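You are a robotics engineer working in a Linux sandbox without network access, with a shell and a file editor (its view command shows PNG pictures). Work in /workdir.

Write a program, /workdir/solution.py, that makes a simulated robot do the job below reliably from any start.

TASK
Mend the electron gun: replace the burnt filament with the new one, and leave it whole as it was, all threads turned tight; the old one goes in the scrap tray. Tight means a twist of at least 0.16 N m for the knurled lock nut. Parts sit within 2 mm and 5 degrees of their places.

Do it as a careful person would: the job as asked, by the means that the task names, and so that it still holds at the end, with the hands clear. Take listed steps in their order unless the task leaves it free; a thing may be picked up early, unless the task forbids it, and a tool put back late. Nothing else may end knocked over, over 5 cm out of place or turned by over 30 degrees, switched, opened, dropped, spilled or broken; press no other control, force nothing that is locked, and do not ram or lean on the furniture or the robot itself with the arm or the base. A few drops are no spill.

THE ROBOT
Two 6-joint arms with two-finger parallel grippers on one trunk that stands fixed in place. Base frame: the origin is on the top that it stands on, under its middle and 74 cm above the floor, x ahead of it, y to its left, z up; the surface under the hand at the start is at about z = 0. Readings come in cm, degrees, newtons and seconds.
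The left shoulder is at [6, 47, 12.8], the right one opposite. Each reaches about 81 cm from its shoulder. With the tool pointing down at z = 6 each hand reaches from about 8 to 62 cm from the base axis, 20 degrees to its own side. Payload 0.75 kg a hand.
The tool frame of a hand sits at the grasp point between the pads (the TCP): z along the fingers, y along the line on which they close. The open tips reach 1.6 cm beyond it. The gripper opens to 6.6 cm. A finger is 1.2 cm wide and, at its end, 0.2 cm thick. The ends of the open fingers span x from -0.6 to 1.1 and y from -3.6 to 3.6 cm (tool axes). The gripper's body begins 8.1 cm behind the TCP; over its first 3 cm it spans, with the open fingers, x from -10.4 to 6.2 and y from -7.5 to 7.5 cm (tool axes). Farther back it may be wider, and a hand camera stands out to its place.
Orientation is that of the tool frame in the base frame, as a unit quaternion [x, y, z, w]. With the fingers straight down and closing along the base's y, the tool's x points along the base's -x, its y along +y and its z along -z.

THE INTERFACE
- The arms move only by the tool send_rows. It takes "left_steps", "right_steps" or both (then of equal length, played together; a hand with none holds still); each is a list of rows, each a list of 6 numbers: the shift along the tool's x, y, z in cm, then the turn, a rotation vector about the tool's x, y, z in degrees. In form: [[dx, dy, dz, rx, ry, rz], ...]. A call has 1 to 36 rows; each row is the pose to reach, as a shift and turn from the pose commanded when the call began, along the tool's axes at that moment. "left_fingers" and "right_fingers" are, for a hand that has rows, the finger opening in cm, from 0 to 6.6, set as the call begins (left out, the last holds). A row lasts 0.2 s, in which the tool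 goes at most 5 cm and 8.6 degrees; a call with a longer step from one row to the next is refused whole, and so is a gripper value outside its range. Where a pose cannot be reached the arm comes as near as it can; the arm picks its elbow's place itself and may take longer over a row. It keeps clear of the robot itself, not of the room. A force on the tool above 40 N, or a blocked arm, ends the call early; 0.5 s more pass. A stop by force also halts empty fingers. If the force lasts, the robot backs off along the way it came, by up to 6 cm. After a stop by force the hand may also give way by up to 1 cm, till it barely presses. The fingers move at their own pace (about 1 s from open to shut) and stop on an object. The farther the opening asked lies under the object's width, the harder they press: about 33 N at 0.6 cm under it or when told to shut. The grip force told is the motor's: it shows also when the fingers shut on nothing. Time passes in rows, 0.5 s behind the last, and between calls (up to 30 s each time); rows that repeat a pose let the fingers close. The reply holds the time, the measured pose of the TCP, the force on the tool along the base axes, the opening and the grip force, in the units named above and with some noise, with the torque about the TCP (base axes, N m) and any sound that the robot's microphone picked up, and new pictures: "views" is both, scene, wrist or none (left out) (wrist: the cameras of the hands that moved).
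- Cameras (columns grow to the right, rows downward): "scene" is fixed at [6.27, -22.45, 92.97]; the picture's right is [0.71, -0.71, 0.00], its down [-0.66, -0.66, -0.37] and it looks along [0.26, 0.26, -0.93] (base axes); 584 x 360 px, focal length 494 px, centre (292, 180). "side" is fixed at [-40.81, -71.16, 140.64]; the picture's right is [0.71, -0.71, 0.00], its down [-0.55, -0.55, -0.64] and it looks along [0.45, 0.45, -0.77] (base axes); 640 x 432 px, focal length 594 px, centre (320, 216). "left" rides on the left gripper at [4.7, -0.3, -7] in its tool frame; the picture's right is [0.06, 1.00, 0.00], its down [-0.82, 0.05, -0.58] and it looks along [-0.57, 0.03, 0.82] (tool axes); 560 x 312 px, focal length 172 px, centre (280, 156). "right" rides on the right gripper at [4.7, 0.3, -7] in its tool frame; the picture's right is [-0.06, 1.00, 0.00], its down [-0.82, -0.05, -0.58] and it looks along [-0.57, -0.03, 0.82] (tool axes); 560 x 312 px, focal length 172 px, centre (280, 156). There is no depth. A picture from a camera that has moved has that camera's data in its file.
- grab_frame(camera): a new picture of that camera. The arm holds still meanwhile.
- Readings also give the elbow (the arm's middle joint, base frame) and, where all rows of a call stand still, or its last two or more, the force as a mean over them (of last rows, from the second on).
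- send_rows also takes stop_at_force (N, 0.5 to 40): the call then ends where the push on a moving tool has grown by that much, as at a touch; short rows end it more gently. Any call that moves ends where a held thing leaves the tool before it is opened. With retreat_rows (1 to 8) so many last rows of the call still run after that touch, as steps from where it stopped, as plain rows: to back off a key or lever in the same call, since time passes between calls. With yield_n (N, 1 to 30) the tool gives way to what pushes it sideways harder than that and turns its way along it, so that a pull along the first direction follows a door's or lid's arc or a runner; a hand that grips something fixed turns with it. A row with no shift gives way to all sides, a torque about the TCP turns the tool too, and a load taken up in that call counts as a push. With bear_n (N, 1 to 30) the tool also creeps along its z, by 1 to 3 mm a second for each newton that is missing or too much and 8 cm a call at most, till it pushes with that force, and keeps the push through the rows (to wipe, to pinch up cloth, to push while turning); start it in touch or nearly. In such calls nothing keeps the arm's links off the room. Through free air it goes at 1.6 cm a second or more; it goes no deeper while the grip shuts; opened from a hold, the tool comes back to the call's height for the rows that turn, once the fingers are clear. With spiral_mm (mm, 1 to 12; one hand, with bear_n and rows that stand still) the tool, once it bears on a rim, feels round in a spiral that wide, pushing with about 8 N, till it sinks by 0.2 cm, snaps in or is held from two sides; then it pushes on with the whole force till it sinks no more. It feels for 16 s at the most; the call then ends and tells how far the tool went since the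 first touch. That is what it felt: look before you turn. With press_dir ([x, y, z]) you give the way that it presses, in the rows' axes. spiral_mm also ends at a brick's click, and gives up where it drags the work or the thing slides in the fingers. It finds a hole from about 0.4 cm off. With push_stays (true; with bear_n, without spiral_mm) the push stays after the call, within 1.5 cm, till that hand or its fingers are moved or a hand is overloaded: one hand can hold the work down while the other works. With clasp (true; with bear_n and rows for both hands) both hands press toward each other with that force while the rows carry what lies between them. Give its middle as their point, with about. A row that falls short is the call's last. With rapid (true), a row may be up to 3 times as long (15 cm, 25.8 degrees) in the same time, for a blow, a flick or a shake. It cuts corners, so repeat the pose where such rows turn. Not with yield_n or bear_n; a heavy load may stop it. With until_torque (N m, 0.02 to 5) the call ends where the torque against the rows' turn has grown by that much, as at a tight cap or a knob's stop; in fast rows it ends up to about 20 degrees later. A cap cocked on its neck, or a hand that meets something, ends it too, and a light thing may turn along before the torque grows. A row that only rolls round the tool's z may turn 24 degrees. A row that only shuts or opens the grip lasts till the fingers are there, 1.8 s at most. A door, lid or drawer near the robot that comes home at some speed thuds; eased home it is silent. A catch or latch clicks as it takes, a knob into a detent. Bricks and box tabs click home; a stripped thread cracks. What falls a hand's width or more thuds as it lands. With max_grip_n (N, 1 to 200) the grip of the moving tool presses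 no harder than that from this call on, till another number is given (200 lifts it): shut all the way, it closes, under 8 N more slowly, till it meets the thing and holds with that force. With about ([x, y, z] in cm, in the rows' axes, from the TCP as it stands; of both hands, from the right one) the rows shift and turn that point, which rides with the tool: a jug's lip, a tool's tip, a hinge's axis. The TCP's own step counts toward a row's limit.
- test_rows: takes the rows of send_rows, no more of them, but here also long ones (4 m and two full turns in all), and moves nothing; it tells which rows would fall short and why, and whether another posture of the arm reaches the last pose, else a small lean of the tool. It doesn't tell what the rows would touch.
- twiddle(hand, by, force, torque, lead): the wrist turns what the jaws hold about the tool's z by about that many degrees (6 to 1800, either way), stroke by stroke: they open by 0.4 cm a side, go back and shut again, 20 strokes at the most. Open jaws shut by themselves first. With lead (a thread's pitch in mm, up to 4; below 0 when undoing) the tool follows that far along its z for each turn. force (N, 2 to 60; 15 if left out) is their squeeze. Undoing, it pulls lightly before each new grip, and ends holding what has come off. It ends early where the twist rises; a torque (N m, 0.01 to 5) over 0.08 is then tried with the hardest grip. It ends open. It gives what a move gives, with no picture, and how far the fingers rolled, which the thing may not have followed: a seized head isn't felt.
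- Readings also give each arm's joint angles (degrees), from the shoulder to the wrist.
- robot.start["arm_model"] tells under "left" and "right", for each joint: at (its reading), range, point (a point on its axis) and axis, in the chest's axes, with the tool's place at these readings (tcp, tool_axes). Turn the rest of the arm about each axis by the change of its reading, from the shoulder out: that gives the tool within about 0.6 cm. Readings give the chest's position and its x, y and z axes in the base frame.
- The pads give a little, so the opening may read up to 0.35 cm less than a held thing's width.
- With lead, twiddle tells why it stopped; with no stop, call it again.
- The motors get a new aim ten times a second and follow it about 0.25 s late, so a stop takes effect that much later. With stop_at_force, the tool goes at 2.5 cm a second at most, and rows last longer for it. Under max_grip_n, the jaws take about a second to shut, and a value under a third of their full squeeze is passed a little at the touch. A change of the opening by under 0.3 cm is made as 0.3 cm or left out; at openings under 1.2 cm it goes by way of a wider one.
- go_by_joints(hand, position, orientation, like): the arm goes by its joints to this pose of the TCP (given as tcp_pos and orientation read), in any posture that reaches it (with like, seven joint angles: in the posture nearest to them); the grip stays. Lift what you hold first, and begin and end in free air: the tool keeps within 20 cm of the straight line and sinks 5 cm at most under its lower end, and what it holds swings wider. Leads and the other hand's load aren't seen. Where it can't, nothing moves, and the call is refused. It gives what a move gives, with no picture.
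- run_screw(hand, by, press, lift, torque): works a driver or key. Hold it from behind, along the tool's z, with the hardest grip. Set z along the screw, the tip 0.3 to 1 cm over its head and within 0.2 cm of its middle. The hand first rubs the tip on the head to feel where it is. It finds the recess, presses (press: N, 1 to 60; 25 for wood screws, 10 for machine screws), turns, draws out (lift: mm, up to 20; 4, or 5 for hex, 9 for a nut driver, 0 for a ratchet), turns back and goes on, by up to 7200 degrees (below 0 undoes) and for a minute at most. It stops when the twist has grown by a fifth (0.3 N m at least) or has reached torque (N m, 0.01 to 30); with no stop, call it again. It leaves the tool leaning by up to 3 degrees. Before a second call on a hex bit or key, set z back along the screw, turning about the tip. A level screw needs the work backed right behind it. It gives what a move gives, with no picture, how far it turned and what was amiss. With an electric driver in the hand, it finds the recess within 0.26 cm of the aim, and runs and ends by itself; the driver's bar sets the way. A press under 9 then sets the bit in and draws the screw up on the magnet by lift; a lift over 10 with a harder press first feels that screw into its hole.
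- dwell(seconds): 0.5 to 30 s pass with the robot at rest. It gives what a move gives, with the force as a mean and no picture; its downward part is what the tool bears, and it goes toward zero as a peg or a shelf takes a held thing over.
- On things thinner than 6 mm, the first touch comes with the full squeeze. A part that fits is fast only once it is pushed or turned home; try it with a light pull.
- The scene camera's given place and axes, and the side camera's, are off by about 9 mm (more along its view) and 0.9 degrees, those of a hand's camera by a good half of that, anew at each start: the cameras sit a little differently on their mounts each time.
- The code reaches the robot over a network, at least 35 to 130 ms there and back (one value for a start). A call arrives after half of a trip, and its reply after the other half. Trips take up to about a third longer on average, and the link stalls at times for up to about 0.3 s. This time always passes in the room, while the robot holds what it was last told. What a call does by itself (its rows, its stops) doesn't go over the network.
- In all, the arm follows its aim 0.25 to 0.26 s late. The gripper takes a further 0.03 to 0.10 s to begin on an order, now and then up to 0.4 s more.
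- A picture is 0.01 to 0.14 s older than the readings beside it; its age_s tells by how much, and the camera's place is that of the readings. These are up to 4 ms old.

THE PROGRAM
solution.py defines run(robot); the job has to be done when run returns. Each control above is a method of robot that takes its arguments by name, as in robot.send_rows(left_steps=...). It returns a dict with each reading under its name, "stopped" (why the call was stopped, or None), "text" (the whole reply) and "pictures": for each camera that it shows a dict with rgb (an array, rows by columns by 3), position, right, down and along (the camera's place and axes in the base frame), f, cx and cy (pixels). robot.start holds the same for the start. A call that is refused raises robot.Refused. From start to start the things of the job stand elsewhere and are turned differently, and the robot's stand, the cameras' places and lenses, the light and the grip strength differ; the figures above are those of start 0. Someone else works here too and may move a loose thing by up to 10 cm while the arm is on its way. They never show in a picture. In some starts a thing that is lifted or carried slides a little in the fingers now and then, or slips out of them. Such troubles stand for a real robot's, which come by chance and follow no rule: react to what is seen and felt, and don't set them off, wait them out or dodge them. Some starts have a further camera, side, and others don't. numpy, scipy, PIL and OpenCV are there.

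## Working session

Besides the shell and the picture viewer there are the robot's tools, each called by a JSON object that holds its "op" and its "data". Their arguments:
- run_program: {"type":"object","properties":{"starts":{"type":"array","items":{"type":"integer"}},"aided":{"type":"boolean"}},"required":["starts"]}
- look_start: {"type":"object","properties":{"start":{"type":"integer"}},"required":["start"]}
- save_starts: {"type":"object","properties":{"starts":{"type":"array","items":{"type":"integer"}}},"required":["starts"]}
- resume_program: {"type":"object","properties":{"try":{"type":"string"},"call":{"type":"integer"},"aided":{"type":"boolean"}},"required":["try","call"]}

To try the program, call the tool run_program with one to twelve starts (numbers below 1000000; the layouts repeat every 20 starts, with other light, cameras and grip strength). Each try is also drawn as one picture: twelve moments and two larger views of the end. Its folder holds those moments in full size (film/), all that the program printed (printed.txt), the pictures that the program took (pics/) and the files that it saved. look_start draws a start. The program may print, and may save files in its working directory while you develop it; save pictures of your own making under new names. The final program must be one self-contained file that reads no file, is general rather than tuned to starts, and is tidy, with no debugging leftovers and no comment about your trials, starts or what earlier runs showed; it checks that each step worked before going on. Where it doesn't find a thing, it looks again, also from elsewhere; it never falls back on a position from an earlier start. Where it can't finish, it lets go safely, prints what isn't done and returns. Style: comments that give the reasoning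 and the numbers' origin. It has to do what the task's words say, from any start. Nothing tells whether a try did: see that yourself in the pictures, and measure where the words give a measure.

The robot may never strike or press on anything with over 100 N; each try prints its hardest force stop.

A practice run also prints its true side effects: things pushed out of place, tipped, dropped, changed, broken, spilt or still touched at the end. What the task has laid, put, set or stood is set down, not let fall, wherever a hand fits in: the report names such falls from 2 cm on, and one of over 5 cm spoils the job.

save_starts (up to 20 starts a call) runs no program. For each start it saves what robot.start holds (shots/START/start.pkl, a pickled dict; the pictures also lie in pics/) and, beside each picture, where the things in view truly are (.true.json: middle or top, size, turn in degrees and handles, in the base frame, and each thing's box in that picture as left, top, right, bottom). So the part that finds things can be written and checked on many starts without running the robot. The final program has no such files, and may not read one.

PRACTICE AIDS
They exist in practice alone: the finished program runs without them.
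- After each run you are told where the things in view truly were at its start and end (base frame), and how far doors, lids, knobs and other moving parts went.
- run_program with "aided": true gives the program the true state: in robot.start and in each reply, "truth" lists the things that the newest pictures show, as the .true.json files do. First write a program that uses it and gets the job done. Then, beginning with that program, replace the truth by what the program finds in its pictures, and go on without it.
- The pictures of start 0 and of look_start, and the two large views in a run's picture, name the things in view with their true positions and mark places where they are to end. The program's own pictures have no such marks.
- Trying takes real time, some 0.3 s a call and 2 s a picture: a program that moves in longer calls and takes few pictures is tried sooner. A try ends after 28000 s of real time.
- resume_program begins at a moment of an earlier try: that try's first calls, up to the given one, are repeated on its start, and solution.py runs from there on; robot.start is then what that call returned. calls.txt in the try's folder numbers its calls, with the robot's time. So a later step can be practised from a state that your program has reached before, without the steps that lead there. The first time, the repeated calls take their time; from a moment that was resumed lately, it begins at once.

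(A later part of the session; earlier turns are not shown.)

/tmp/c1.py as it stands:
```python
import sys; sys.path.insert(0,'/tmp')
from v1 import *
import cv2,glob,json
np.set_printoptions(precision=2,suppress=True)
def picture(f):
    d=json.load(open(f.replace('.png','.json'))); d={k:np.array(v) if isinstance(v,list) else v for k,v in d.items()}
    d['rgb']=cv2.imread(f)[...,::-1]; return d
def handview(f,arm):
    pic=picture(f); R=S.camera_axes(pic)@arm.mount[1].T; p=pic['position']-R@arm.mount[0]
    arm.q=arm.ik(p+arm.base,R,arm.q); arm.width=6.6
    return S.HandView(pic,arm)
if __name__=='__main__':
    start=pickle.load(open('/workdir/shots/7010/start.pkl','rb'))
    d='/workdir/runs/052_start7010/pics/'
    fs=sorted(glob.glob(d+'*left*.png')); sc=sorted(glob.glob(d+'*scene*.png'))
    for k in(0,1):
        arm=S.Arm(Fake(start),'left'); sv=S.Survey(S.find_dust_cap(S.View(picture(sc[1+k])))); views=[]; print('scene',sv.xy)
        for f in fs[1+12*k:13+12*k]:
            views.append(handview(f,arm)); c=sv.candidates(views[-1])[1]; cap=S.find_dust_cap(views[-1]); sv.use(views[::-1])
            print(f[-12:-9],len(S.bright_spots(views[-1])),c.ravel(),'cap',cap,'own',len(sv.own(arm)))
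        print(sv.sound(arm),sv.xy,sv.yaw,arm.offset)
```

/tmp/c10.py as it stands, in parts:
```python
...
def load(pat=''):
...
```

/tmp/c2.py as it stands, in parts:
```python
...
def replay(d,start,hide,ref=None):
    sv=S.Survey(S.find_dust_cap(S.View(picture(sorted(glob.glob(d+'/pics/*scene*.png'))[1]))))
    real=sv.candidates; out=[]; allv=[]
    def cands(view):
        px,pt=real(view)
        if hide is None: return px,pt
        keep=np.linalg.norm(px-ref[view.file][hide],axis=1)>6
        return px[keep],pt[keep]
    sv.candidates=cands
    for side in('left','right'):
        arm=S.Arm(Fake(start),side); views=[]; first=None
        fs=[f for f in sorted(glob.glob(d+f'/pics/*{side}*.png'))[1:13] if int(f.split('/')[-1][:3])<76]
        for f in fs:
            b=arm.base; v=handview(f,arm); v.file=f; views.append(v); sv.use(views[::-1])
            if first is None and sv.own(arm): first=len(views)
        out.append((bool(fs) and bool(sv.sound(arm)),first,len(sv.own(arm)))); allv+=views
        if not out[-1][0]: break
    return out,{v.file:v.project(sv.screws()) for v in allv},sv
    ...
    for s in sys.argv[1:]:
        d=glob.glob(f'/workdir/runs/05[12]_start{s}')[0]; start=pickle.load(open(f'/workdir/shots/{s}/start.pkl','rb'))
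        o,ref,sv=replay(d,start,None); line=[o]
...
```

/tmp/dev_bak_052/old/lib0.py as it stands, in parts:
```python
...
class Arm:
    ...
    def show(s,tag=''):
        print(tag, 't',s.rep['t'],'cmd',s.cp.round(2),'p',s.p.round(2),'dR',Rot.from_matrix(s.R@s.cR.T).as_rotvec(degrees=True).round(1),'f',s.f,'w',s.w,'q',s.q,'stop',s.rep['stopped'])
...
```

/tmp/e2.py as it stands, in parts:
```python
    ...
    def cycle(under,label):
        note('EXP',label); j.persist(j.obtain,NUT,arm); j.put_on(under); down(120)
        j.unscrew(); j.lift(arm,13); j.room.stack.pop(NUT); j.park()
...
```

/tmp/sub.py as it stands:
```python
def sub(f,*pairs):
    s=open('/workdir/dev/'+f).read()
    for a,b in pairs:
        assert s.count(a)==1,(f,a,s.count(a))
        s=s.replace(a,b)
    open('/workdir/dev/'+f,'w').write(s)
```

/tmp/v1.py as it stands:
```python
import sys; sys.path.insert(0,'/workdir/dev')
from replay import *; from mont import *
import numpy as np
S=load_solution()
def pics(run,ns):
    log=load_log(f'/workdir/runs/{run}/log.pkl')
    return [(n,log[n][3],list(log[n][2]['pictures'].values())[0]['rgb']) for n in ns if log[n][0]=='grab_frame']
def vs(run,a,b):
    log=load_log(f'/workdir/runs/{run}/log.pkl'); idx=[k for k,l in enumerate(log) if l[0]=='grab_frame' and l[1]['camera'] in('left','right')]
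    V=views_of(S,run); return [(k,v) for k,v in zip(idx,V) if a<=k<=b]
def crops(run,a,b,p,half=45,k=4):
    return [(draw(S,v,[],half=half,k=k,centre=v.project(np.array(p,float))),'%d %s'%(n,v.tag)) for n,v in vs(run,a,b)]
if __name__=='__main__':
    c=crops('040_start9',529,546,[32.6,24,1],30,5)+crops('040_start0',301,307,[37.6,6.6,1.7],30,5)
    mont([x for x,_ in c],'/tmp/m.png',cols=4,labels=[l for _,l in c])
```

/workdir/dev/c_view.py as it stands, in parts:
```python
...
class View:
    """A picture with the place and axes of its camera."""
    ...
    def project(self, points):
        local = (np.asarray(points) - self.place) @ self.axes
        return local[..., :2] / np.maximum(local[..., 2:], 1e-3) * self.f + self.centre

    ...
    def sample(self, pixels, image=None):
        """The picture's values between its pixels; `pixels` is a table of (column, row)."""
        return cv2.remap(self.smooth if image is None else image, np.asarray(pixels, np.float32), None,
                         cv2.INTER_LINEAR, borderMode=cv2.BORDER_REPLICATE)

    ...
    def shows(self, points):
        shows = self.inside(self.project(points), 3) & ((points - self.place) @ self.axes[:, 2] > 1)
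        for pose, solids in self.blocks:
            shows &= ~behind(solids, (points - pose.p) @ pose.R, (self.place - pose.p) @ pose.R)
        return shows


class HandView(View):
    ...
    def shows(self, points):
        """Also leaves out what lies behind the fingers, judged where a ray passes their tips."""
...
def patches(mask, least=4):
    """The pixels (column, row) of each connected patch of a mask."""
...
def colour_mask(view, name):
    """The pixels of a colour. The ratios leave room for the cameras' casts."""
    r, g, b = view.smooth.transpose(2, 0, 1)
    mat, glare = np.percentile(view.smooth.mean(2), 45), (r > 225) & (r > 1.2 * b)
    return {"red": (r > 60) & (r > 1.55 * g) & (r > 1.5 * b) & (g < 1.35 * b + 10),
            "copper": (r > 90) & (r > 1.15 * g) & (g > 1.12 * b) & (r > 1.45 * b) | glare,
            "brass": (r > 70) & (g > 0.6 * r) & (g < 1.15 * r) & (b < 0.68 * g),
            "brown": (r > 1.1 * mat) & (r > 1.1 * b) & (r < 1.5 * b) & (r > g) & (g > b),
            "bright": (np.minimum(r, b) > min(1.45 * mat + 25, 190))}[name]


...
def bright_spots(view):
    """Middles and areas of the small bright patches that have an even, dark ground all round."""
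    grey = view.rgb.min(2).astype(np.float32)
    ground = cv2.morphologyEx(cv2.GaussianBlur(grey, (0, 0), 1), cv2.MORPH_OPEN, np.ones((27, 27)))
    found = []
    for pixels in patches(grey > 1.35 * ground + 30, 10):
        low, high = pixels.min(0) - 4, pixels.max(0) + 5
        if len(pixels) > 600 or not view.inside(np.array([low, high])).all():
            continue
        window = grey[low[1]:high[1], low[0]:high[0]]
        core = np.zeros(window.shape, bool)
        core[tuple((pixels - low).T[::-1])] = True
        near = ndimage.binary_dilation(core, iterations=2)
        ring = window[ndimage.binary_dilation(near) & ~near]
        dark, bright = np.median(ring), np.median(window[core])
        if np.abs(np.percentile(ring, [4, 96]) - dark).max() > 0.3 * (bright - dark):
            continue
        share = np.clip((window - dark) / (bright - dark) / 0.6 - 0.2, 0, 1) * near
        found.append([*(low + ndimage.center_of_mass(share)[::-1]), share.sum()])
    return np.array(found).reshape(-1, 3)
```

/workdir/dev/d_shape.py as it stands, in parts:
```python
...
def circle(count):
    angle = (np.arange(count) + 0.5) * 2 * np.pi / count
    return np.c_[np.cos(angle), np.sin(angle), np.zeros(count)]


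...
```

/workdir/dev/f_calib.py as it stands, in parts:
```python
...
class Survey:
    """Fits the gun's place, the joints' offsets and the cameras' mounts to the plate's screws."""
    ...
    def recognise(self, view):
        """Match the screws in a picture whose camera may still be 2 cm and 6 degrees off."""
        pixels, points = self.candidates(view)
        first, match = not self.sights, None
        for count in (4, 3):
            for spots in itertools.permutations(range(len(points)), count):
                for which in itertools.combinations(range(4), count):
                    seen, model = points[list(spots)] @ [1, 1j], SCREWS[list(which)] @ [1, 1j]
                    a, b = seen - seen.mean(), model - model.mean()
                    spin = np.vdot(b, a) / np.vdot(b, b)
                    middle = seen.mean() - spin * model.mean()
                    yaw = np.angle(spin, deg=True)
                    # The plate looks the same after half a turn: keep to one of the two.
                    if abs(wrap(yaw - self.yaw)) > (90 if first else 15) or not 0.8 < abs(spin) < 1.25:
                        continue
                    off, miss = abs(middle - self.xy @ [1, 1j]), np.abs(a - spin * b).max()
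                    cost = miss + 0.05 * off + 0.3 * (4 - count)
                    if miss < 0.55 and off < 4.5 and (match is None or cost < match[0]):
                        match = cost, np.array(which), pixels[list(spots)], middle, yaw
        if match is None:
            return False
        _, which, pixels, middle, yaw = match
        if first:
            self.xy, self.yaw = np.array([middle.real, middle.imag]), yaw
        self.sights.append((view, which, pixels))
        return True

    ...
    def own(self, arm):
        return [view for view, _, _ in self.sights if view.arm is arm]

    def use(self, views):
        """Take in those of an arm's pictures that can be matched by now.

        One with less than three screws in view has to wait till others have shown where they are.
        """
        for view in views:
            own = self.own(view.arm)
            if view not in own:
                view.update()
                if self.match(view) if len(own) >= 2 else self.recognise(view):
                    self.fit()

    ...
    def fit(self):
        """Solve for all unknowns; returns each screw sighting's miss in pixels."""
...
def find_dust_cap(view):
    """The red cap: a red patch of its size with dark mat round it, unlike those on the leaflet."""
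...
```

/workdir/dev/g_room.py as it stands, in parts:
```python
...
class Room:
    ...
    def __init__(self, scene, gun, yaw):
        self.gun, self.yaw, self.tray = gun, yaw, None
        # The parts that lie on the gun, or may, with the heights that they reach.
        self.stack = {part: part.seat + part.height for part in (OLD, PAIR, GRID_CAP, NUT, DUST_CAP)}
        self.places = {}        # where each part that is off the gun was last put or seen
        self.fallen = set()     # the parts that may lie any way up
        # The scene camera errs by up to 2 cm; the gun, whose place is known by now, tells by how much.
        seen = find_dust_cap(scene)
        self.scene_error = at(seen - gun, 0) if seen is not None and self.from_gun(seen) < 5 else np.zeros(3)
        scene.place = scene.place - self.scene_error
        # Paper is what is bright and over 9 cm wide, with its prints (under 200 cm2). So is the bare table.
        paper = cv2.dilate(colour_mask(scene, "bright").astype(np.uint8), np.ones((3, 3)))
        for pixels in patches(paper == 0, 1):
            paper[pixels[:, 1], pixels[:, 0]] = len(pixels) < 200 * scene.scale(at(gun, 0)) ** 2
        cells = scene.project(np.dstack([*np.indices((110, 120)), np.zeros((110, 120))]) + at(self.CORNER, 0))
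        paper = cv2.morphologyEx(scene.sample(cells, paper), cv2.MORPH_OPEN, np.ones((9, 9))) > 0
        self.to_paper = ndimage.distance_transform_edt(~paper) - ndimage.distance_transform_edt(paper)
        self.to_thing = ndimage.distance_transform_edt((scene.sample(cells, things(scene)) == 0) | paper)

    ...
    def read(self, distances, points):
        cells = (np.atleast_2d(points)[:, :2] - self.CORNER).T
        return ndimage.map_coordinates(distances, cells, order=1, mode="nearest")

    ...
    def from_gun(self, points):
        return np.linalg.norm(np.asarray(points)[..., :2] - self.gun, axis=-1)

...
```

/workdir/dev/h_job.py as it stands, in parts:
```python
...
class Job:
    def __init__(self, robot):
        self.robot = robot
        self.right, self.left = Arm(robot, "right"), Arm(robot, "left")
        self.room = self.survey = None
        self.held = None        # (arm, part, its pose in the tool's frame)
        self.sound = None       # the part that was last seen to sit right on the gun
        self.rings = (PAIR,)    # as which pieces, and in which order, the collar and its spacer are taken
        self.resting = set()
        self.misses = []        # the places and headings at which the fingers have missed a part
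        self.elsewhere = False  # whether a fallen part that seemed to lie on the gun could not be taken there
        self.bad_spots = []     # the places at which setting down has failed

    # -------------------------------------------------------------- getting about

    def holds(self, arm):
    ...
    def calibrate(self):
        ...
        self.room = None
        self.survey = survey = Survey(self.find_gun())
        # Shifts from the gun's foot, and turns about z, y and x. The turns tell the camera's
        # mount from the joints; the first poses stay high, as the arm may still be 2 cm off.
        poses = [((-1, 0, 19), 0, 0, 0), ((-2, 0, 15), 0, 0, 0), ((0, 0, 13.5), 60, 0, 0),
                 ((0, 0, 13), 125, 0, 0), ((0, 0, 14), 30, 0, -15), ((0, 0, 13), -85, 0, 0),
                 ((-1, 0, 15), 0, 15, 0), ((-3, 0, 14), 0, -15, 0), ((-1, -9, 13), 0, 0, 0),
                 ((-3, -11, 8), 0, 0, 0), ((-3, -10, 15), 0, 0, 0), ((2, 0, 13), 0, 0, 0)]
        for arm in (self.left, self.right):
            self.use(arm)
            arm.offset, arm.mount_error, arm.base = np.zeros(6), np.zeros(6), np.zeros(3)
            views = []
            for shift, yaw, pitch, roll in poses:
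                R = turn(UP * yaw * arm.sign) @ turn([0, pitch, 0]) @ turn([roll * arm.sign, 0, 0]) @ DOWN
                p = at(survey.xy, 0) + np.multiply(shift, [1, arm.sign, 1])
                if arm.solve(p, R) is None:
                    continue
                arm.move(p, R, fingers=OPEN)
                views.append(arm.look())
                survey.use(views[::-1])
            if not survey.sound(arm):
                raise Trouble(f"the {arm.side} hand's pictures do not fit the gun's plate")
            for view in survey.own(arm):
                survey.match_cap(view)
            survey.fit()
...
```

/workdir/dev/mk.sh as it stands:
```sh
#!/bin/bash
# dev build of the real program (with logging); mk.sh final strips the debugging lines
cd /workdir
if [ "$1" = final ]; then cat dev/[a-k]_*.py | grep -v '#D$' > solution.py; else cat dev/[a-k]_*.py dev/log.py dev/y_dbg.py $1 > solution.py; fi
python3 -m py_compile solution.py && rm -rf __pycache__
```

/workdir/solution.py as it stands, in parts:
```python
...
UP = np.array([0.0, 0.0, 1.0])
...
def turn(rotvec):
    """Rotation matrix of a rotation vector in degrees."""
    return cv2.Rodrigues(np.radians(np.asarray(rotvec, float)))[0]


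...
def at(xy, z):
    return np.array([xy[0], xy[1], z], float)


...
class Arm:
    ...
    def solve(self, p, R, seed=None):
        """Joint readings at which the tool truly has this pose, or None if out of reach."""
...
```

```bash
cd /workdir && python3 - <<'EOF'
import sys; sys.path.insert(0,'/tmp')
from sub import sub
sub('f_calib.py',
 ("""        first, match = not self.sights, None
        for count in (4, 3):
""","""        first, match, cap = not self.sights, None, find_dust_cap(view)
        for count in (4, 3) if cap is None else (4, 3, 2):
"""),
 ("""                    cost = miss + 0.05""","""                    if count == 2:      # any two spots fit, so the cap, seen to about 1 cm, has to mark the middle
                        miss = 0.3 * abs(middle - cap @ [1, 1j])
                    cost = miss + 0.05"""))
s=open('/tmp/c2.py').read()
s=s.replace("    sv=S.Survey(S.find_dust_cap(S.View(picture(sorted(glob.glob(d+'/pics/*scene*.png'))[1]))))\n",
"    xy=S.find_dust_cap(S.View(picture(sorted(glob.glob(d+'/pics/*scene*.png'))[1])))\n    sv=S.Survey(xy if xy is not None else S.find_dust_cap(S.View(picture(sorted(glob.glob(d+'/pics/*side*.png'))[1]))))\n")
open('/tmp/c2.py','w').write(s)
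EOF
export OMP_NUM_THREADS=1 OPENBLAS_NUM_THREADS=1; timeout 100 python3 /tmp/c1.py | cut -c1-100 | sed -n '1,4p;13,14p;28p'; (timeout 450 python3 /tmp/c2.py 1003 2005 3006 4007 5008 6009 8011 9002 > /tmp/a.txt 2>&1 &  timeout 450 python3 /tmp/c2.py 10004 11018 12019 152 154 158 159 > /tmp/b.txt 2>&1; wait); cat /tmp/a.txt /tmp/b.txt | cut -c1-200
cat > /tmp/c3.py <<'EOF'
import sys; sys.path.insert(0,'/tmp')
from c2 import *
s,side=sys.argv[1:3]
d=glob.glob(f'/workdir/runs/05[12]_start{s}')[0]; start=pickle.load(open(f'/workdir/shots/{s}/start.pkl','rb'))
o,ref,sv=replay(d,start,None); ims=[]
for f in [f for f in ref if side in f.split('/')[-1]][:8]:
    v=S.View(picture(f)); im=cv2.resize(cv2.imread(f),None,fx=2,fy=2)
    for x,y,a in S.bright_spots(v): cv2.circle(im,(int(2*x),int(2*y)),14,(0,255,255),1)
    for vv,w,px in sv.sights:
        if vv.file==f:
            for x,y in px: cv2.circle(im,(int(2*x),int(2*y)),18,(0,255,0),2)
    ims.append(im[0:330,380:740])
cv2.imwrite('/tmp/o.png',np.vstack([np.hstack(ims[:4]),np.hstack(ims[4:])]))
EOF
python3 /tmp/c3.py 6009 right
```

```text
scene [23.37  5.49]
006 5 [20.49  8.09 27.82  8.77] cap [23.97  3.75] own 1
009 4 [20.52  7.93 28.16  8.62] cap [24.19  3.96] own 2
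011 6 [18.16  8.8  25.73  9.38] cap [22.09  3.99] own 3
035 3 [18.11  9.24 25.72  9.13] cap [21.74  3.87] own 12
True [21.75  4.01] -0.8842631233742836 [-0.    0.1  -0.27  2.53  2.52 -5.62]
True [21.7   4.04] -0.823040026955454 [ 0.   -0.04 -0.17  2.6   2.52 -5.59]
1003 1/12 1/12 | 1/12 1/12 | 1/11 1/12 | 1/12 1/12 | 1/12 1/12 [0.09 0.1  0.09 0.06]
2005 1/12 1/9 | 1/12 1/9 | 1/12 1/9 | 1/12 1/9 | 1/12 1/9 [0.12 0.06 0.05 0.1 ]
3006 1/12 1/12 | 1/12 1/11 | 1/11 1/12 | 1/12 1/12 | 1/12 1/12 [0.11 0.16 0.09 0.08]
4007 1/12 1/12 | 1/12 1/12 | 1/12 1/12 | 1/12 1/12 | 1/12 1/12 [0.1  0.06 0.08 0.08]
5008 1/12 1/11 | 1/12 1/11 | 1/12 1/11 | 1/12 1/11 | 1/12 1/11 [0.08 0.07 0.06 0.07]
6009 1/12 1/12 | 1/12 1/12 | 1/12 1/12 | 1/12 1/11 | 1/12 1/12 [0.11 0.12 0.05 0.08]
10004 1/12 1/12 | 1/12 1/12 | 1/12 1/12 | 1/12 1/12 | 1/12 1/12 [0.07 0.07 0.05 0.05]
11018 1/12 1/12 | 1/12 1/11 | 1/10 1/11 | 1/12 1/12 | 1/12 1/12 [0.06 0.11 0.01 0.11]
12019 1/12 1/12 | 1/11 1/11 | 1/10 1/11 | 1/12 1/12 | 1/12 1/12 [0.13 0.27 0.   0.13]
152 1/12 1/12 | 1/12 1/11 | 1/10 1/12 | 1/11 1/12 | 1/12 1/12 [0.25 0.14 0.15 0.  ]
154 1/12 1/12 | 1/12 1/12 | 1/12 1/12 | 1/11 1/12 | 1/12 1/12 [0.08 0.08 0.09 0.07]
158 1/12 1/12 | 1/12 1/12 | 7/10 1/11 | 1/12 1/12 | 2/12 1/12 [0.09 0.25 0.01 0.1 ]
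```

View /tmp/o.png

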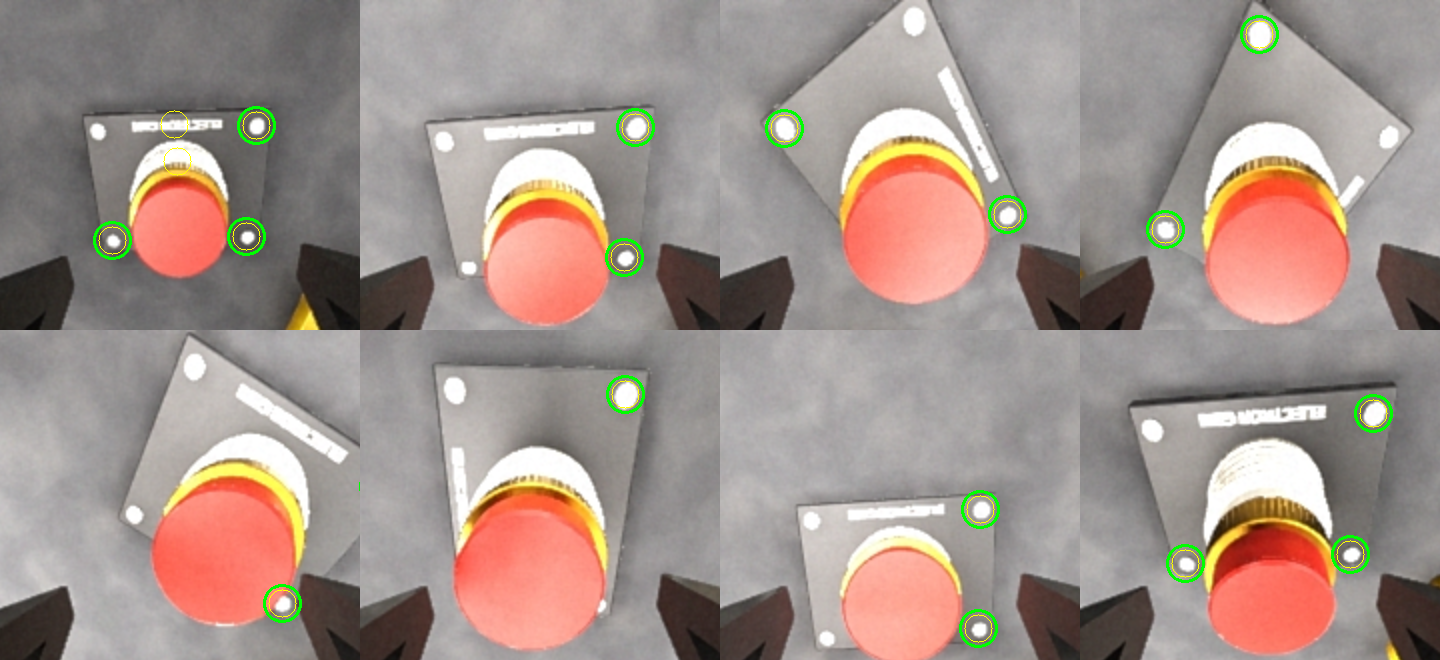

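```bash
cd /workdir && python3 - <<'EOF'
import sys; sys.path.insert(0,'/tmp')
from sub import sub
sub('c_view.py',
 ("""    for pixels in patches(grey > 1.35 * ground + 30, 10):
""","""    # In an overexposed picture white is cut off, so the threshold stays about halfway up to it.
    for pixels in patches(grey > np.minimum(1.35 * ground + 30, 0.6 * ground + 110), 10):
"""))
EOF
du -sh shots/152; ls shots | wc -l
```

```text
3.6M	shots/152
36
```

{"op": "save_starts", "data": {"starts": [20000,20001,20002,20003,20004,20005,20006,20007,20008,20009,20010,20011,20012,20013,20014,20015,20016,20017,20018,20019]}}

```text
shots/20000: start.pkl, pics/000_scene.true.json, pics/000_right.true.json, pics/000_left.true.json, pics/000_side.true.json
shots/20001: start.pkl, pics/000_scene.true.json, pics/000_right.true.json, pics/000_left.true.json, pics/000_side.true.json
shots/20002: start.pkl, pics/000_scene.true.json, pics/000_right.true.json, pics/000_left.true.json, pics/000_side.true.json
shots/20003: start.pkl, pics/000_scene.true.json, pics/000_right.true.json, pics/000_left.true.json, pics/000_side.true.json
shots/20004: start.pkl, pics/000_scene.true.json, pics/000_right.true.json, pics/000_left.true.json, pics/000_side.true.json
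shots/20005: start.pkl, pics/000_scene.true.json, pics/000_right.true.json, pics/000_left.true.json, pics/000_side.true.json
shots/20006: start.pkl, pics/000_scene.true.json, pics/000_right.true.json, pics/000_left.true.json, pics/000_side.true.json
shots/20007: start.pkl, pics/000_scene.true.json, pics/000_right.true.json, pics/000_left.true.json, pics/000_side.true.json
shots/20008: start.pkl, pics/000_scene.true.json, pics/000_right.true.json, pics/000_left.true.json, pics/000_side.true.json
shots/20009: start.pkl, pics/000_scene.true.json, pics/000_right.true.json, pics/000_left.true.json, pics/000_side.true.json
shots/20010: start.pkl, pics/000_scene.true.json, pics/000_right.true.json, pics/000_left.true.json, pics/000_side.true.json
shots/20011: start.pkl, pics/000_scene.true.json, pics/000_right.true.json, pics/000_left.true.json, pics/000_side.true.json
shots/20012: start.pkl, pics/000_scene.true.json, pics/000_right.true.json, pics/000_left.true.json, pics/000_side.true.json
shots/20013: start.pkl, pics/000_scene.true.json, pics/000_right.true.json, pics/000_left.true.json, pics/000_side.true.json
shots/20014: start.pkl, pics/000_scene.true.json, pics/000_right.true.json, pics/000_left.true.json, pics/000_side.true.json
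shots/20015: start.pkl, pics/000_scene.true.json, pics/000_right.true.json, pics/000_left.true.json, pics/000_side.true.json
shots/20016: start.pkl, pics/000_scene.true.json, pics/000_right.true.json, pics/000_left.true.json, pics/000_side.true.json
shots/20017: start.pkl, pics/000_scene.true.json, pics/000_right.true.json, pics/000_left.true.json, pics/000_side.true.json
shots/20018: start.pkl, pics/000_scene.true.json, pics/000_right.true.json, pics/000_left.true.json, pics/000_side.true.json
shots/20019: start.pkl, pics/000_scene.true.json, pics/000_right.true.json, pics/000_left.true.json, pics/000_side.true.json
```

{"op": "save_starts", "data": {"starts": [20020,20021,20022,20023,20024,20025,20026,20027,20028,20029,20030,20031,20032,20033,20034,20035,20036,20037,20038,20039]}}

```text
shots/20020: start.pkl, pics/000_scene.true.json, pics/000_right.true.json, pics/000_left.true.json, pics/000_side.true.json
shots/20021: start.pkl, pics/000_scene.true.json, pics/000_right.true.json, pics/000_left.true.json, pics/000_side.true.json
shots/20022: start.pkl, pics/000_scene.true.json, pics/000_right.true.json, pics/000_left.true.json, pics/000_side.true.json
shots/20023: start.pkl, pics/000_scene.true.json, pics/000_right.true.json, pics/000_left.true.json, pics/000_side.true.json
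shots/20024: start.pkl, pics/000_scene.true.json, pics/000_right.true.json, pics/000_left.true.json, pics/000_side.true.json
shots/20025: start.pkl, pics/000_scene.true.json, pics/000_right.true.json, pics/000_left.true.json, pics/000_side.true.json
shots/20026: start.pkl, pics/000_scene.true.json, pics/000_right.true.json, pics/000_left.true.json, pics/000_side.true.json
shots/20027: start.pkl, pics/000_scene.true.json, pics/000_right.true.json, pics/000_left.true.json, pics/000_side.true.json
shots/20028: start.pkl, pics/000_scene.true.json, pics/000_right.true.json, pics/000_left.true.json, pics/000_side.true.json
shots/20029: start.pkl, pics/000_scene.true.json, pics/000_right.true.json, pics/000_left.true.json, pics/000_side.true.json
shots/20030: start.pkl, pics/000_scene.true.json, pics/000_right.true.json, pics/000_left.true.json, pics/000_side.true.json
shots/20031: start.pkl, pics/000_scene.true.json, pics/000_right.true.json, pics/000_left.true.json, pics/000_side.true.json
shots/20032: start.pkl, pics/000_scene.true.json, pics/000_right.true.json, pics/000_left.true.json, pics/000_side.true.json
shots/20033: start.pkl, pics/000_scene.true.json, pics/000_right.true.json, pics/000_left.true.json, pics/000_side.true.json
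shots/20034: start.pkl, pics/000_scene.true.json, pics/000_right.true.json, pics/000_left.true.json, pics/000_side.true.json
shots/20035: start.pkl, pics/000_scene.true.json, pics/000_right.true.json, pics/000_left.true.json, pics/000_side.true.json
shots/20036: start.pkl, pics/000_scene.true.json, pics/000_right.true.json, pics/000_left.true.json, pics/000_side.true.json
shots/20037: start.pkl, pics/000_scene.true.json, pics/000_right.true.json, pics/000_left.true.json, pics/000_side.true.json
shots/20038: start.pkl, pics/000_scene.true.json, pics/000_right.true.json, pics/000_left.true.json, pics/000_side.true.json
shots/20039: start.pkl, pics/000_scene.true.json, pics/000_right.true.json, pics/000_left.true.json, pics/000_side.true.json
```

{"op": "save_starts", "data": {"starts": [20040,20041,20042,20043,20044,20045,20046,20047,20048,20049,20050,20051,20052,20053,20054,20055,20056,20057,20058,20059]}}

```text
shots/20040: start.pkl, pics/000_scene.true.json, pics/000_right.true.json, pics/000_left.true.json, pics/000_side.true.json
shots/20041: start.pkl, pics/000_scene.true.json, pics/000_right.true.json, pics/000_left.true.json, pics/000_side.true.json
shots/20042: start.pkl, pics/000_scene.true.json, pics/000_right.true.json, pics/000_left.true.json, pics/000_side.true.json
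shots/20043: start.pkl, pics/000_scene.true.json, pics/000_right.true.json, pics/000_left.true.json, pics/000_side.true.json
shots/20044: start.pkl, pics/000_scene.true.json, pics/000_right.true.json, pics/000_left.true.json, pics/000_side.true.json
shots/20045: start.pkl, pics/000_scene.true.json, pics/000_right.true.json, pics/000_left.true.json, pics/000_side.true.json
shots/20046: start.pkl, pics/000_scene.true.json, pics/000_right.true.json, pics/000_left.true.json, pics/000_side.true.json
shots/20047: start.pkl, pics/000_scene.true.json, pics/000_right.true.json, pics/000_left.true.json, pics/000_side.true.json
shots/20048: start.pkl, pics/000_scene.true.json, pics/000_right.true.json, pics/000_left.true.json, pics/000_side.true.json
shots/20049: start.pkl, pics/000_scene.true.json, pics/000_right.true.json, pics/000_left.true.json, pics/000_side.true.json
shots/20050: start.pkl, pics/000_scene.true.json, pics/000_right.true.json, pics/000_left.true.json, pics/000_side.true.json
shots/20051: start.pkl, pics/000_scene.true.json, pics/000_right.true.json, pics/000_left.true.json, pics/000_side.true.json
shots/20052: start.pkl, pics/000_scene.true.json, pics/000_right.true.json, pics/000_left.true.json, pics/000_side.true.json
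shots/20053: start.pkl, pics/000_scene.true.json, pics/000_right.true.json, pics/000_left.true.json, pics/000_side.true.json
shots/20054: start.pkl, pics/000_scene.true.json, pics/000_right.true.json, pics/000_left.true.json, pics/000_side.true.json
shots/20055: start.pkl, pics/000_scene.true.json, pics/000_right.true.json, pics/000_left.true.json, pics/000_side.true.json
shots/20056: start.pkl, pics/000_scene.true.json, pics/000_right.true.json, pics/000_left.true.json, pics/000_side.true.json
shots/20057: start.pkl, pics/000_scene.true.json, pics/000_right.true.json, pics/000_left.true.json, pics/000_side.true.json
shots/20058: start.pkl, pics/000_scene.true.json, pics/000_right.true.json, pics/000_left.true.json, pics/000_side.true.json
shots/20059: start.pkl, pics/000_scene.true.json, pics/000_right.true.json, pics/000_left.true.json, pics/000_side.true.json
```

{"op": "save_starts", "data": {"starts": [20060,20061,20062,20063,20064,20065,20066,20067,20068,20069,20070,20071,20072,20073,20074,20075,20076,20077,20078,20079]}}

```text
shots/20060: start.pkl, pics/000_scene.true.json, pics/000_right.true.json, pics/000_left.true.json, pics/000_side.true.json
shots/20061: start.pkl, pics/000_scene.true.json, pics/000_right.true.json, pics/000_left.true.json, pics/000_side.true.json
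shots/20062: start.pkl, pics/000_scene.true.json, pics/000_right.true.json, pics/000_left.true.json, pics/000_side.true.json
shots/20063: start.pkl, pics/000_scene.true.json, pics/000_right.true.json, pics/000_left.true.json, pics/000_side.true.json
shots/20064: start.pkl, pics/000_scene.true.json, pics/000_right.true.json, pics/000_left.true.json, pics/000_side.true.json
shots/20065: start.pkl, pics/000_scene.true.json, pics/000_right.true.json, pics/000_left.true.json, pics/000_side.true.json
shots/20066: start.pkl, pics/000_scene.true.json, pics/000_right.true.json, pics/000_left.true.json, pics/000_side.true.json
shots/20067: start.pkl, pics/000_scene.true.json, pics/000_right.true.json, pics/000_left.true.json, pics/000_side.true.json
shots/20068: start.pkl, pics/000_scene.true.json, pics/000_right.true.json, pics/000_left.true.json, pics/000_side.true.json
shots/20069: start.pkl, pics/000_scene.true.json, pics/000_right.true.json, pics/000_left.true.json, pics/000_side.true.json
shots/20070: start.pkl, pics/000_scene.true.json, pics/000_right.true.json, pics/000_left.true.json, pics/000_side.true.json
shots/20071: start.pkl, pics/000_scene.true.json, pics/000_right.true.json, pics/000_left.true.json, pics/000_side.true.json
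shots/20072: start.pkl, pics/000_scene.true.json, pics/000_right.true.json, pics/000_left.true.json, pics/000_side.true.json
shots/20073: start.pkl, pics/000_scene.true.json, pics/000_right.true.json, pics/000_left.true.json, pics/000_side.true.json
shots/20074: start.pkl, pics/000_scene.true.json, pics/000_right.true.json, pics/000_left.true.json, pics/000_side.true.json
shots/20075: start.pkl, pics/000_scene.true.json, pics/000_right.true.json, pics/000_left.true.json, pics/000_side.true.json
shots/20076: start.pkl, pics/000_scene.true.json, pics/000_right.true.json, pics/000_left.true.json, pics/000_side.true.json
shots/20077: start.pkl, pics/000_scene.true.json, pics/000_right.true.json, pics/000_left.true.json, pics/000_side.true.json
shots/20078: start.pkl, pics/000_scene.true.json, pics/000_right.true.json, pics/000_left.true.json, pics/000_side.true.json
shots/20079: start.pkl, pics/000_scene.true.json, pics/000_right.true.json, pics/000_left.true.json, pics/000_side.true.json
```

{"op": "save_starts", "data": {"starts": [20080,20081,20082,20083,20084,20085,20086,20087,20088,20089,20090,20091,20092,20093,20094,20095,20096,20097,20098,20099]}}

```text
shots/20080: start.pkl, pics/000_scene.true.json, pics/000_right.true.json, pics/000_left.true.json, pics/000_side.true.json
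shots/20081: start.pkl, pics/000_scene.true.json, pics/000_right.true.json, pics/000_left.true.json, pics/000_side.true.json
shots/20082: start.pkl, pics/000_scene.true.json, pics/000_right.true.json, pics/000_left.true.json, pics/000_side.true.json
shots/20083: start.pkl, pics/000_scene.true.json, pics/000_right.true.json, pics/000_left.true.json, pics/000_side.true.json
shots/20084: start.pkl, pics/000_scene.true.json, pics/000_right.true.json, pics/000_left.true.json, pics/000_side.true.json
shots/20085: start.pkl, pics/000_scene.true.json, pics/000_right.true.json, pics/000_left.true.json, pics/000_side.true.json
shots/20086: start.pkl, pics/000_scene.true.json, pics/000_right.true.json, pics/000_left.true.json, pics/000_side.true.json
shots/20087: start.pkl, pics/000_scene.true.json, pics/000_right.true.json, pics/000_left.true.json, pics/000_side.true.json
shots/20088: start.pkl, pics/000_scene.true.json, pics/000_right.true.json, pics/000_left.true.json, pics/000_side.true.json
shots/20089: start.pkl, pics/000_scene.true.json, pics/000_right.true.json, pics/000_left.true.json, pics/000_side.true.json
shots/20090: start.pkl, pics/000_scene.true.json, pics/000_right.true.json, pics/000_left.true.json, pics/000_side.true.json
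shots/20091: start.pkl, pics/000_scene.true.json, pics/000_right.true.json, pics/000_left.true.json, pics/000_side.true.json
shots/20092: start.pkl, pics/000_scene.true.json, pics/000_right.true.json, pics/000_left.true.json, pics/000_side.true.json
shots/20093: start.pkl, pics/000_scene.true.json, pics/000_right.true.json, pics/000_left.true.json, pics/000_side.true.json
shots/20094: start.pkl, pics/000_scene.true.json, pics/000_right.true.json, pics/000_left.true.json, pics/000_side.true.json
shots/20095: start.pkl, pics/000_scene.true.json, pics/000_right.true.json, pics/000_left.true.json, pics/000_side.true.json
shots/20096: start.pkl, pics/000_scene.true.json, pics/000_right.true.json, pics/000_left.true.json, pics/000_side.true.json
shots/20097: start.pkl, pics/000_scene.true.json, pics/000_right.true.json, pics/000_left.true.json, pics/000_side.true.json
shots/20098: start.pkl, pics/000_scene.true.json, pics/000_right.true.json, pics/000_left.true.json, pics/000_side.true.json
shots/20099: start.pkl, pics/000_scene.true.json, pics/000_right.true.json, pics/000_left.true.json, pics/000_side.true.json
```

```bash
cd /workdir && cat > /tmp/x1.py <<'EOF'
import sys; sys.path.insert(0,'/tmp')
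from c1 import *
def stats(f):
    pic=picture(f); v=S.View(pic); raw=pic['rgb'].astype(np.float32)
    P=np.array([(x,y,0) for x in np.arange(8,33,1.) for y in np.arange(-30,30,1.)]); px=v.project(P); ok=v.shows(P)
    if 'scene' not in f: ok&=px[:,1]<120
    c=v.sample(px[ok][None],raw)[0]; g=c.mean(1)
    hp=raw.mean(2)-cv2.GaussianBlur(raw.mean(2),(0,0),1.5); noise=1.48*np.median(np.abs(v.sample(px[ok][None].round(),hp)))
    m=np.median(c,0)
    return np.percentile(g,50),m[0]/m[2],noise
if __name__=='__main__':
    rows={}
    for d in sorted(glob.glob('/workdir/shots/200??'))+sorted(glob.glob('/workdir/runs/04[57]_*')+glob.glob('/workdir/runs/05*')):
        try: rows[d.split('/')[-1]]=np.array([stats(f'{d}/pics/000_{c}.png') for c in('scene','right','left')])
        except FileNotFoundError: pass
    pickle.dump(rows,open('/tmp/expo.pkl','wb'))
    new=[k for k in rows if 'start' not in k]; old=[k for k in rows if 'start' in k]
    for i,c in enumerate(('scene','right','left')):
        for j,n in enumerate(('mat','r/b','noise')):
            o=sorted(new,key=lambda k:rows[k][i,j]); f=lambda k:'%s:%.3g'%(k[-5:],rows[k][i,j]); t=sorted(old,key=lambda k:rows[k][i,j])
            print(c,n,*map(f,o[:3]),'..',*map(f,o[-4:]),'| tried',f(t[0]),f(t[-2]),f(t[-1]))
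    for k in new:
        v=S.View(picture(f'/workdir/shots/{k}/pics/000_scene.png')); T={t['name']:t for t in json.load(open(f'/workdir/shots/{k}/pics/000_scene.true.json'))}
        bad=[]
        for name,fn in(('dust cap',S.find_dust_cap),('scrap tray',S.find_tray)):
            if name in T:
                xy=fn(v)
                if xy is None or np.linalg.norm(xy-T[name]['centre'][:2])>4: bad.append((name,xy,T[name]['centre'][:2]))
        if bad: print(k,'%.0f'%rows[k][0,0],bad)
EOF
timeout 500 python3 /tmp/x1.py 2>&1 | cut -c1-200
```

```text
Traceback (most recent call last):
  File "/tmp/x1.py", line 14, in <module>
    try: rows[d.split('/')[-1]]=np.array([stats(f'{d}/pics/000_{c}.png') for c in('scene','right','left')])
                                          ~~~~~^^^^^^^^^^^^^^^^^^^^^^^^^
  File "/tmp/x1.py", line 7, in stats
    c=v.sample(px[ok][None],raw)[0]; g=c.mean(1)
      ~~~~~~~~^^^^^^^^^^^^^^^^^^
  File "sol", line 410, in sample
cv2.error: OpenCV(4.12.0) /io/opencv/modules/imgproc/src/imgwarp.cpp:1703: error: (-215:Assertion failed) !_map1.empty() in function 'remap'
```

```bash
cd /workdir && python3 - <<'EOF'
s=open('/tmp/x1.py').read()
s=s.replace("    if 'scene' not in f: ok&=px[:,1]<120\n","    if 'scene' not in f: px=np.array([(x,y) for x in range(120,440,4) for y in range(4,50,3)],float); ok=px[:,0]>0\n")
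open('/tmp/x1.py','w').write(s)
EOF
timeout 500 python3 /tmp/x1.py 2>&1 | cut -c1-200
```

```text
scene mat 20051:42.3 20014:46.8 20032:48.9 .. 20068:122 20048:124 20078:126 20021:127 | tried rt125:46.3 rt104:113 11018:142
scene r/b 20029:0.811 20031:0.883 20087:0.911 .. 20045:1.18 20079:1.19 20016:1.19 20099:1.3 | tried rt106:0.846 rt155:1.22 t7010:1.23
scene noise 20060:0.866 20033:0.886 20063:0.908 .. 20039:2.56 20016:2.57 20065:2.57 20030:2.63 | tried rt141:0.928 rt117:2.62 t9002:2.67
right mat 20001:42.7 20034:44 20024:48 .. 20011:89 20050:89.7 20035:90.7 20037:90.7 | tried 12019:48.7 rt147:91 rt130:100
right r/b 20002:0.824 20029:0.853 20078:0.857 .. 20016:1.21 20010:1.23 20099:1.31 20095:1.34 | tried t1003:0.825 rt155:1.22 t7010:1.23
right noise 20008:0.655 20027:0.681 20056:0.693 .. 20025:2.32 20092:2.36 20013:2.42 20085:2.67 | tried rt100:0.651 rt161:2.27 rt156:2.49
left mat 20097:50.3 20092:52.7 20086:54 .. 20009:91.3 20050:92.3 20016:95.7 20094:101 | tried rt140:51.7 rt141:111 rt104:112
left r/b 20096:0.726 20031:0.788 20029:0.822 .. 20067:1.23 20051:1.27 20015:1.29 20099:1.36 | tried t1003:0.878 t7010:1.25 rt155:1.27
left noise 20035:0.708 20051:0.71 20076:0.713 .. 20082:2.47 20048:2.48 20091:2.52 20094:2.56 | tried 10004:0.761 rt160:2.49 t3006:2.7
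Traceback (most recent call last):
  File "/tmp/x1.py", line 23, in <module>
    v=S.View(picture(f'/workdir/shots/{k}/pics/000_scene.png')); T={t['name']:t for t in json.load(open(f'/workdir/shots/{k}/pics/000_scene.true.json'))}
                                                                    ~^^^^^^^^
TypeError: string indices must be integers, not 'str'
```

```bash
cd /workdir && cat > /tmp/x2.py <<'EOF'
import sys; sys.path.insert(0,'/tmp')
from c1 import *
rows=pickle.load(open('/tmp/expo.pkl','rb'))
def truth(k):
    d=json.load(open(f'/workdir/shots/{k}/pics/000_scene.true.json')); d=d if isinstance(d,list) else d['things']; return {t['name']:t for t in d}
if __name__=='__main__':
    for k in [k for k in rows if 'start' not in k]+['11018']:
        v=S.View(picture(f'/workdir/shots/{k}/pics/000_scene.png')); T=truth(k); bad=[]
        for name,fn in(('dust cap',S.find_dust_cap),('scrap tray',S.find_tray)):
            if name in T:
                xy=fn(v)
                if xy is None or np.linalg.norm(xy-T[name]['centre'][:2])>4: bad.append('%s %s'%(name[:4],xy if xy is None else xy.round()))
        if bad: print(k,*bad,end='; ')
    print()
    X=[]
    for d in sorted(glob.glob('/workdir/runs/04[57]_*')+glob.glob('/workdir/runs/05*')):
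        for c in('left','right'):
            fs=sorted(glob.glob(f'{d}/pics/*_{c}.png'))
            if len(fs)>3:
                a,b=cv2.imread(fs[0]).astype(float),cv2.imread(fs[2]).astype(float)
                X.append((np.median(b[:100,150:400]),a.mean(),np.median(a[4:50,120:440]),np.percentile(a,90),d[-6:]+c[0]))
    X.sort(); A=np.array([x[:4] for x in X]); print(np.corrcoef(A.T)[0],np.percentile(A[:,0],[0,10,50,90,97,100]))
    for x in X[:3]+X[-8:]: print('%.0f %.0f %.0f %.0f %s'%x)
EOF
timeout 500 python3 /tmp/x2.py 2>&1 | cut -c1-1500
```

```text
20047 dust [27.  2.] scra [40. 15.]; 
[1.   0.46 0.62 0.56] [ 64.    75.9  101.   121.1  129.29 166.  ]
64 75 52 169 art142r
68 68 48 169 art125r
69 70 51 174 art140l
126 90 80 220 art160l
127 92 90 214 art130l
128 87 76 212 art153r
128 92 80 209 rt3006r
131 126 112 253 art104l
142 100 99 227 art117l
152 114 111 236 art141l
166 104 90 253 rt6009r
```

```bash
cd /workdir && cat > /tmp/x3.py <<'EOF'
import sys; sys.path.insert(0,'/tmp')
from x2 import *
E=[];B=[]
for k in [k for k in rows if 'start' not in k]:
    v=S.View(picture(f'/workdir/shots/{k}/pics/000_scene.png')); T=truth(k)
    if 'dust cap' in T: E.append((round(float(np.linalg.norm(S.find_dust_cap(v)-T['dust cap']['centre'][:2])),1),k))
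    for c in('left','right'):
        a=cv2.imread(f'/workdir/shots/{k}/pics/000_{c}.png').astype(np.float32); g=a.mean(2)
        gr=lambda g:np.percentile(np.hypot(*np.gradient(g)),99.7)
        B.append((np.percentile(a,90),a.mean(),gr(g)/gr(cv2.GaussianBlur(g,(0,0),2)),k+c[0]))
E.sort(); print(len(E),E[len(E)//2],E[-6:])
f=lambda x:'%s %.0f/%.0f/%.2f'%(x[3],*x[:3])
B.sort(); print('dark',*map(f,B[:4]),sep=' | '); print('bright',*map(f,B[-8:]),sep=' | '); B.sort(key=lambda x:x[2]); print('blur',*map(f,B[:5]),f(B[100]),sep=' | ')
EOF
timeout 500 python3 /tmp/x3.py; grep -n -A26 "def calibrate" dev/h_job.py | head -5; grep -n "scene_error" dev/[a-k]_*.py | cut -c1-170
```

```text
100 (1.3, '20034') [(2.2, '20044'), (2.4, '20015'), (2.4, '20049'), (2.6, '20040'), (3.2, '20006'), (4.2, '20047')]
dark | 20034r 132/52/3.39 | 20001r 142/57/3.55 | 20067r 152/61/2.82 | 20049r 158/65/2.36
bright | 20010r 219/94/2.52 | 20035r 220/93/2.78 | 20040r 220/95/2.60 | 20050l 221/101/3.30 | 20050r 226/97/3.70 | 20073l 227/96/3.34 | 20009r 230/103/2.74 | 20094l 235/104/2.56
blur | 20074l 172/73/1.87 | 20062l 185/82/1.92 | 20012l 185/74/1.92 | 20045r 192/81/1.95 | 20022l 164/71/1.96 | 20057r 209/88/2.86
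166:    def calibrate(self):
167-        """Find the gun, and learn from it where the hands and their cameras truly are."""
168-        self.room = None
169-        self.survey = survey = Survey(self.find_gun())
170-        # Shifts from the gun's foot, and turns about z, y and x. The turns tell the camera's
dev/g_room.py:23:        self.scene_error = at(seen - gun, 0) if seen is not None and self.from_gun(seen) < 5 else np.zeros(3)
dev/g_room.py:24:        scene.place = scene.place - self.scene_error
dev/h_job.py:221:            view.place -= self.room.scene_error
```

```bash
cd /workdir && python3 - <<'EOF'
import sys; sys.path.insert(0,'/tmp')
from sub import sub
sub('f_calib.py',
 ("if miss < 0.55 and off < 4.5 and","if miss < 0.55 and off < (7 if first else 4.5) and"),
 ("""        \"\"\"Match the screws in a picture whose camera may still be 2 cm and 6 degrees off.\"\"\"
""","""        \"\"\"Match the screws in a picture whose camera may still be 2 cm and 6 degrees off.

        At first the gun's place is that of the scene camera, which may be 4 cm off as well.
        \"\"\"
"""),
 ("One with less than three screws in view has","One with too few screws in view has"))
sub('g_room.py',("errs by up to 2 cm; the gun","errs by up to 4 cm; the gun"),("self.from_gun(seen) < 5 else","self.from_gun(seen) < 7 else"))
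sub('c_view.py',
 ("""    return {"red": (r > 60) & (r > 1.55 * g) & (r > 1.5 * b) & (g < 1.35 * b + 10),
""","""    pink = glare & (r > 1.25 * g) & (g < 1.12 * b)      # overexposed red
    return {"red": (r > 60) & (r > 1.55 * g) & (r > 1.5 * b) & (g < 1.35 * b + 10) | pink,
"""))
sub('h_job.py',
 ("""        self.bad_spots = []     # the places at which setting down has failed
""","""        self.bad_spots = []     # the places at which setting down has failed
        # A repeated survey looks from higher up (cm) and turned (degrees), so that other screws show.
        self.outlooks = itertools.cycle([(0, 0), (2, 15), (4, -15)])
"""),
 ("""        for arm in (self.left, self.right):
            self.use(arm)
            arm.offset,""","""        higher, turned = next(self.outlooks)
        for arm in (self.left, self.right):
            self.use(arm)
            arm.offset,"""),
 ("R = turn(UP * yaw * arm.sign) @ turn([0, pitch, 0])","R = turn(UP * (yaw + turned) * arm.sign) @ turn([0, pitch, 0])"),
 ("""                p = at(survey.xy, 0) + np.multiply(shift, [1, arm.sign, 1])
                if arm.solve(p, R) is None:
""","""                p = at(survey.xy, higher) + np.multiply(shift, [1, arm.sign, 1])
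                # The hand goes down beside the gun only once it knows where that is.
                if arm.solve(p, R) is None or p[2] < 13 and len(survey.own(arm)) < 3:
"""))
EOF
export OMP_NUM_THREADS=1 OPENBLAS_NUM_THREADS=1
cat > /tmp/x4.py <<'EOF'
import sys; sys.path.insert(0,'/tmp')
from x2 import *
from c2 import replay
bad=[]
for k in [k for k in rows if 'start' not in k]:
    v=S.View(picture(f'/workdir/shots/{k}/pics/000_scene.png')); xy=S.find_dust_cap(v)
    if xy is None or np.linalg.norm(xy-truth(k)['dust cap']['centre'][:2])>3.5: bad.append(k)
print(bad, S.find_dust_cap(S.View(picture(sorted(glob.glob('/workdir/runs/052_start11018/pics/*scene*.png'))[1]))))
for s in('6009','158','3006','11018'):
    d=glob.glob(f'/workdir/runs/05[12]_start{s}')[0]; start=pickle.load(open(f'/workdir/shots/{s}/start.pkl','rb'))
    o,ref,sv=replay(d,start,None); m=sv.fit(); print(s,o,len(m),'median %.2f max %.2f'%(np.median(m),m.max()))
EOF
timeout 400 python3 /tmp/x4.py; dev/mk.sh final; awk 'length>120{print FNR": "length}' solution.py; dev/mk.sh
```

```text
['20047'] [17.96  1.7 ]
6009 [(True, 1, 12), (True, 1, 12)] 65 median 0.15 max 0.43
158 [(True, 1, 12), (True, 1, 12)] 56 median 0.12 max 0.65
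3006 [(True, 1, 12), (True, 1, 12)] 74 median 0.16 max 1.57
11018 [(True, 1, 12), (True, 1, 12)] 57 median 0.16 max 0.83
```

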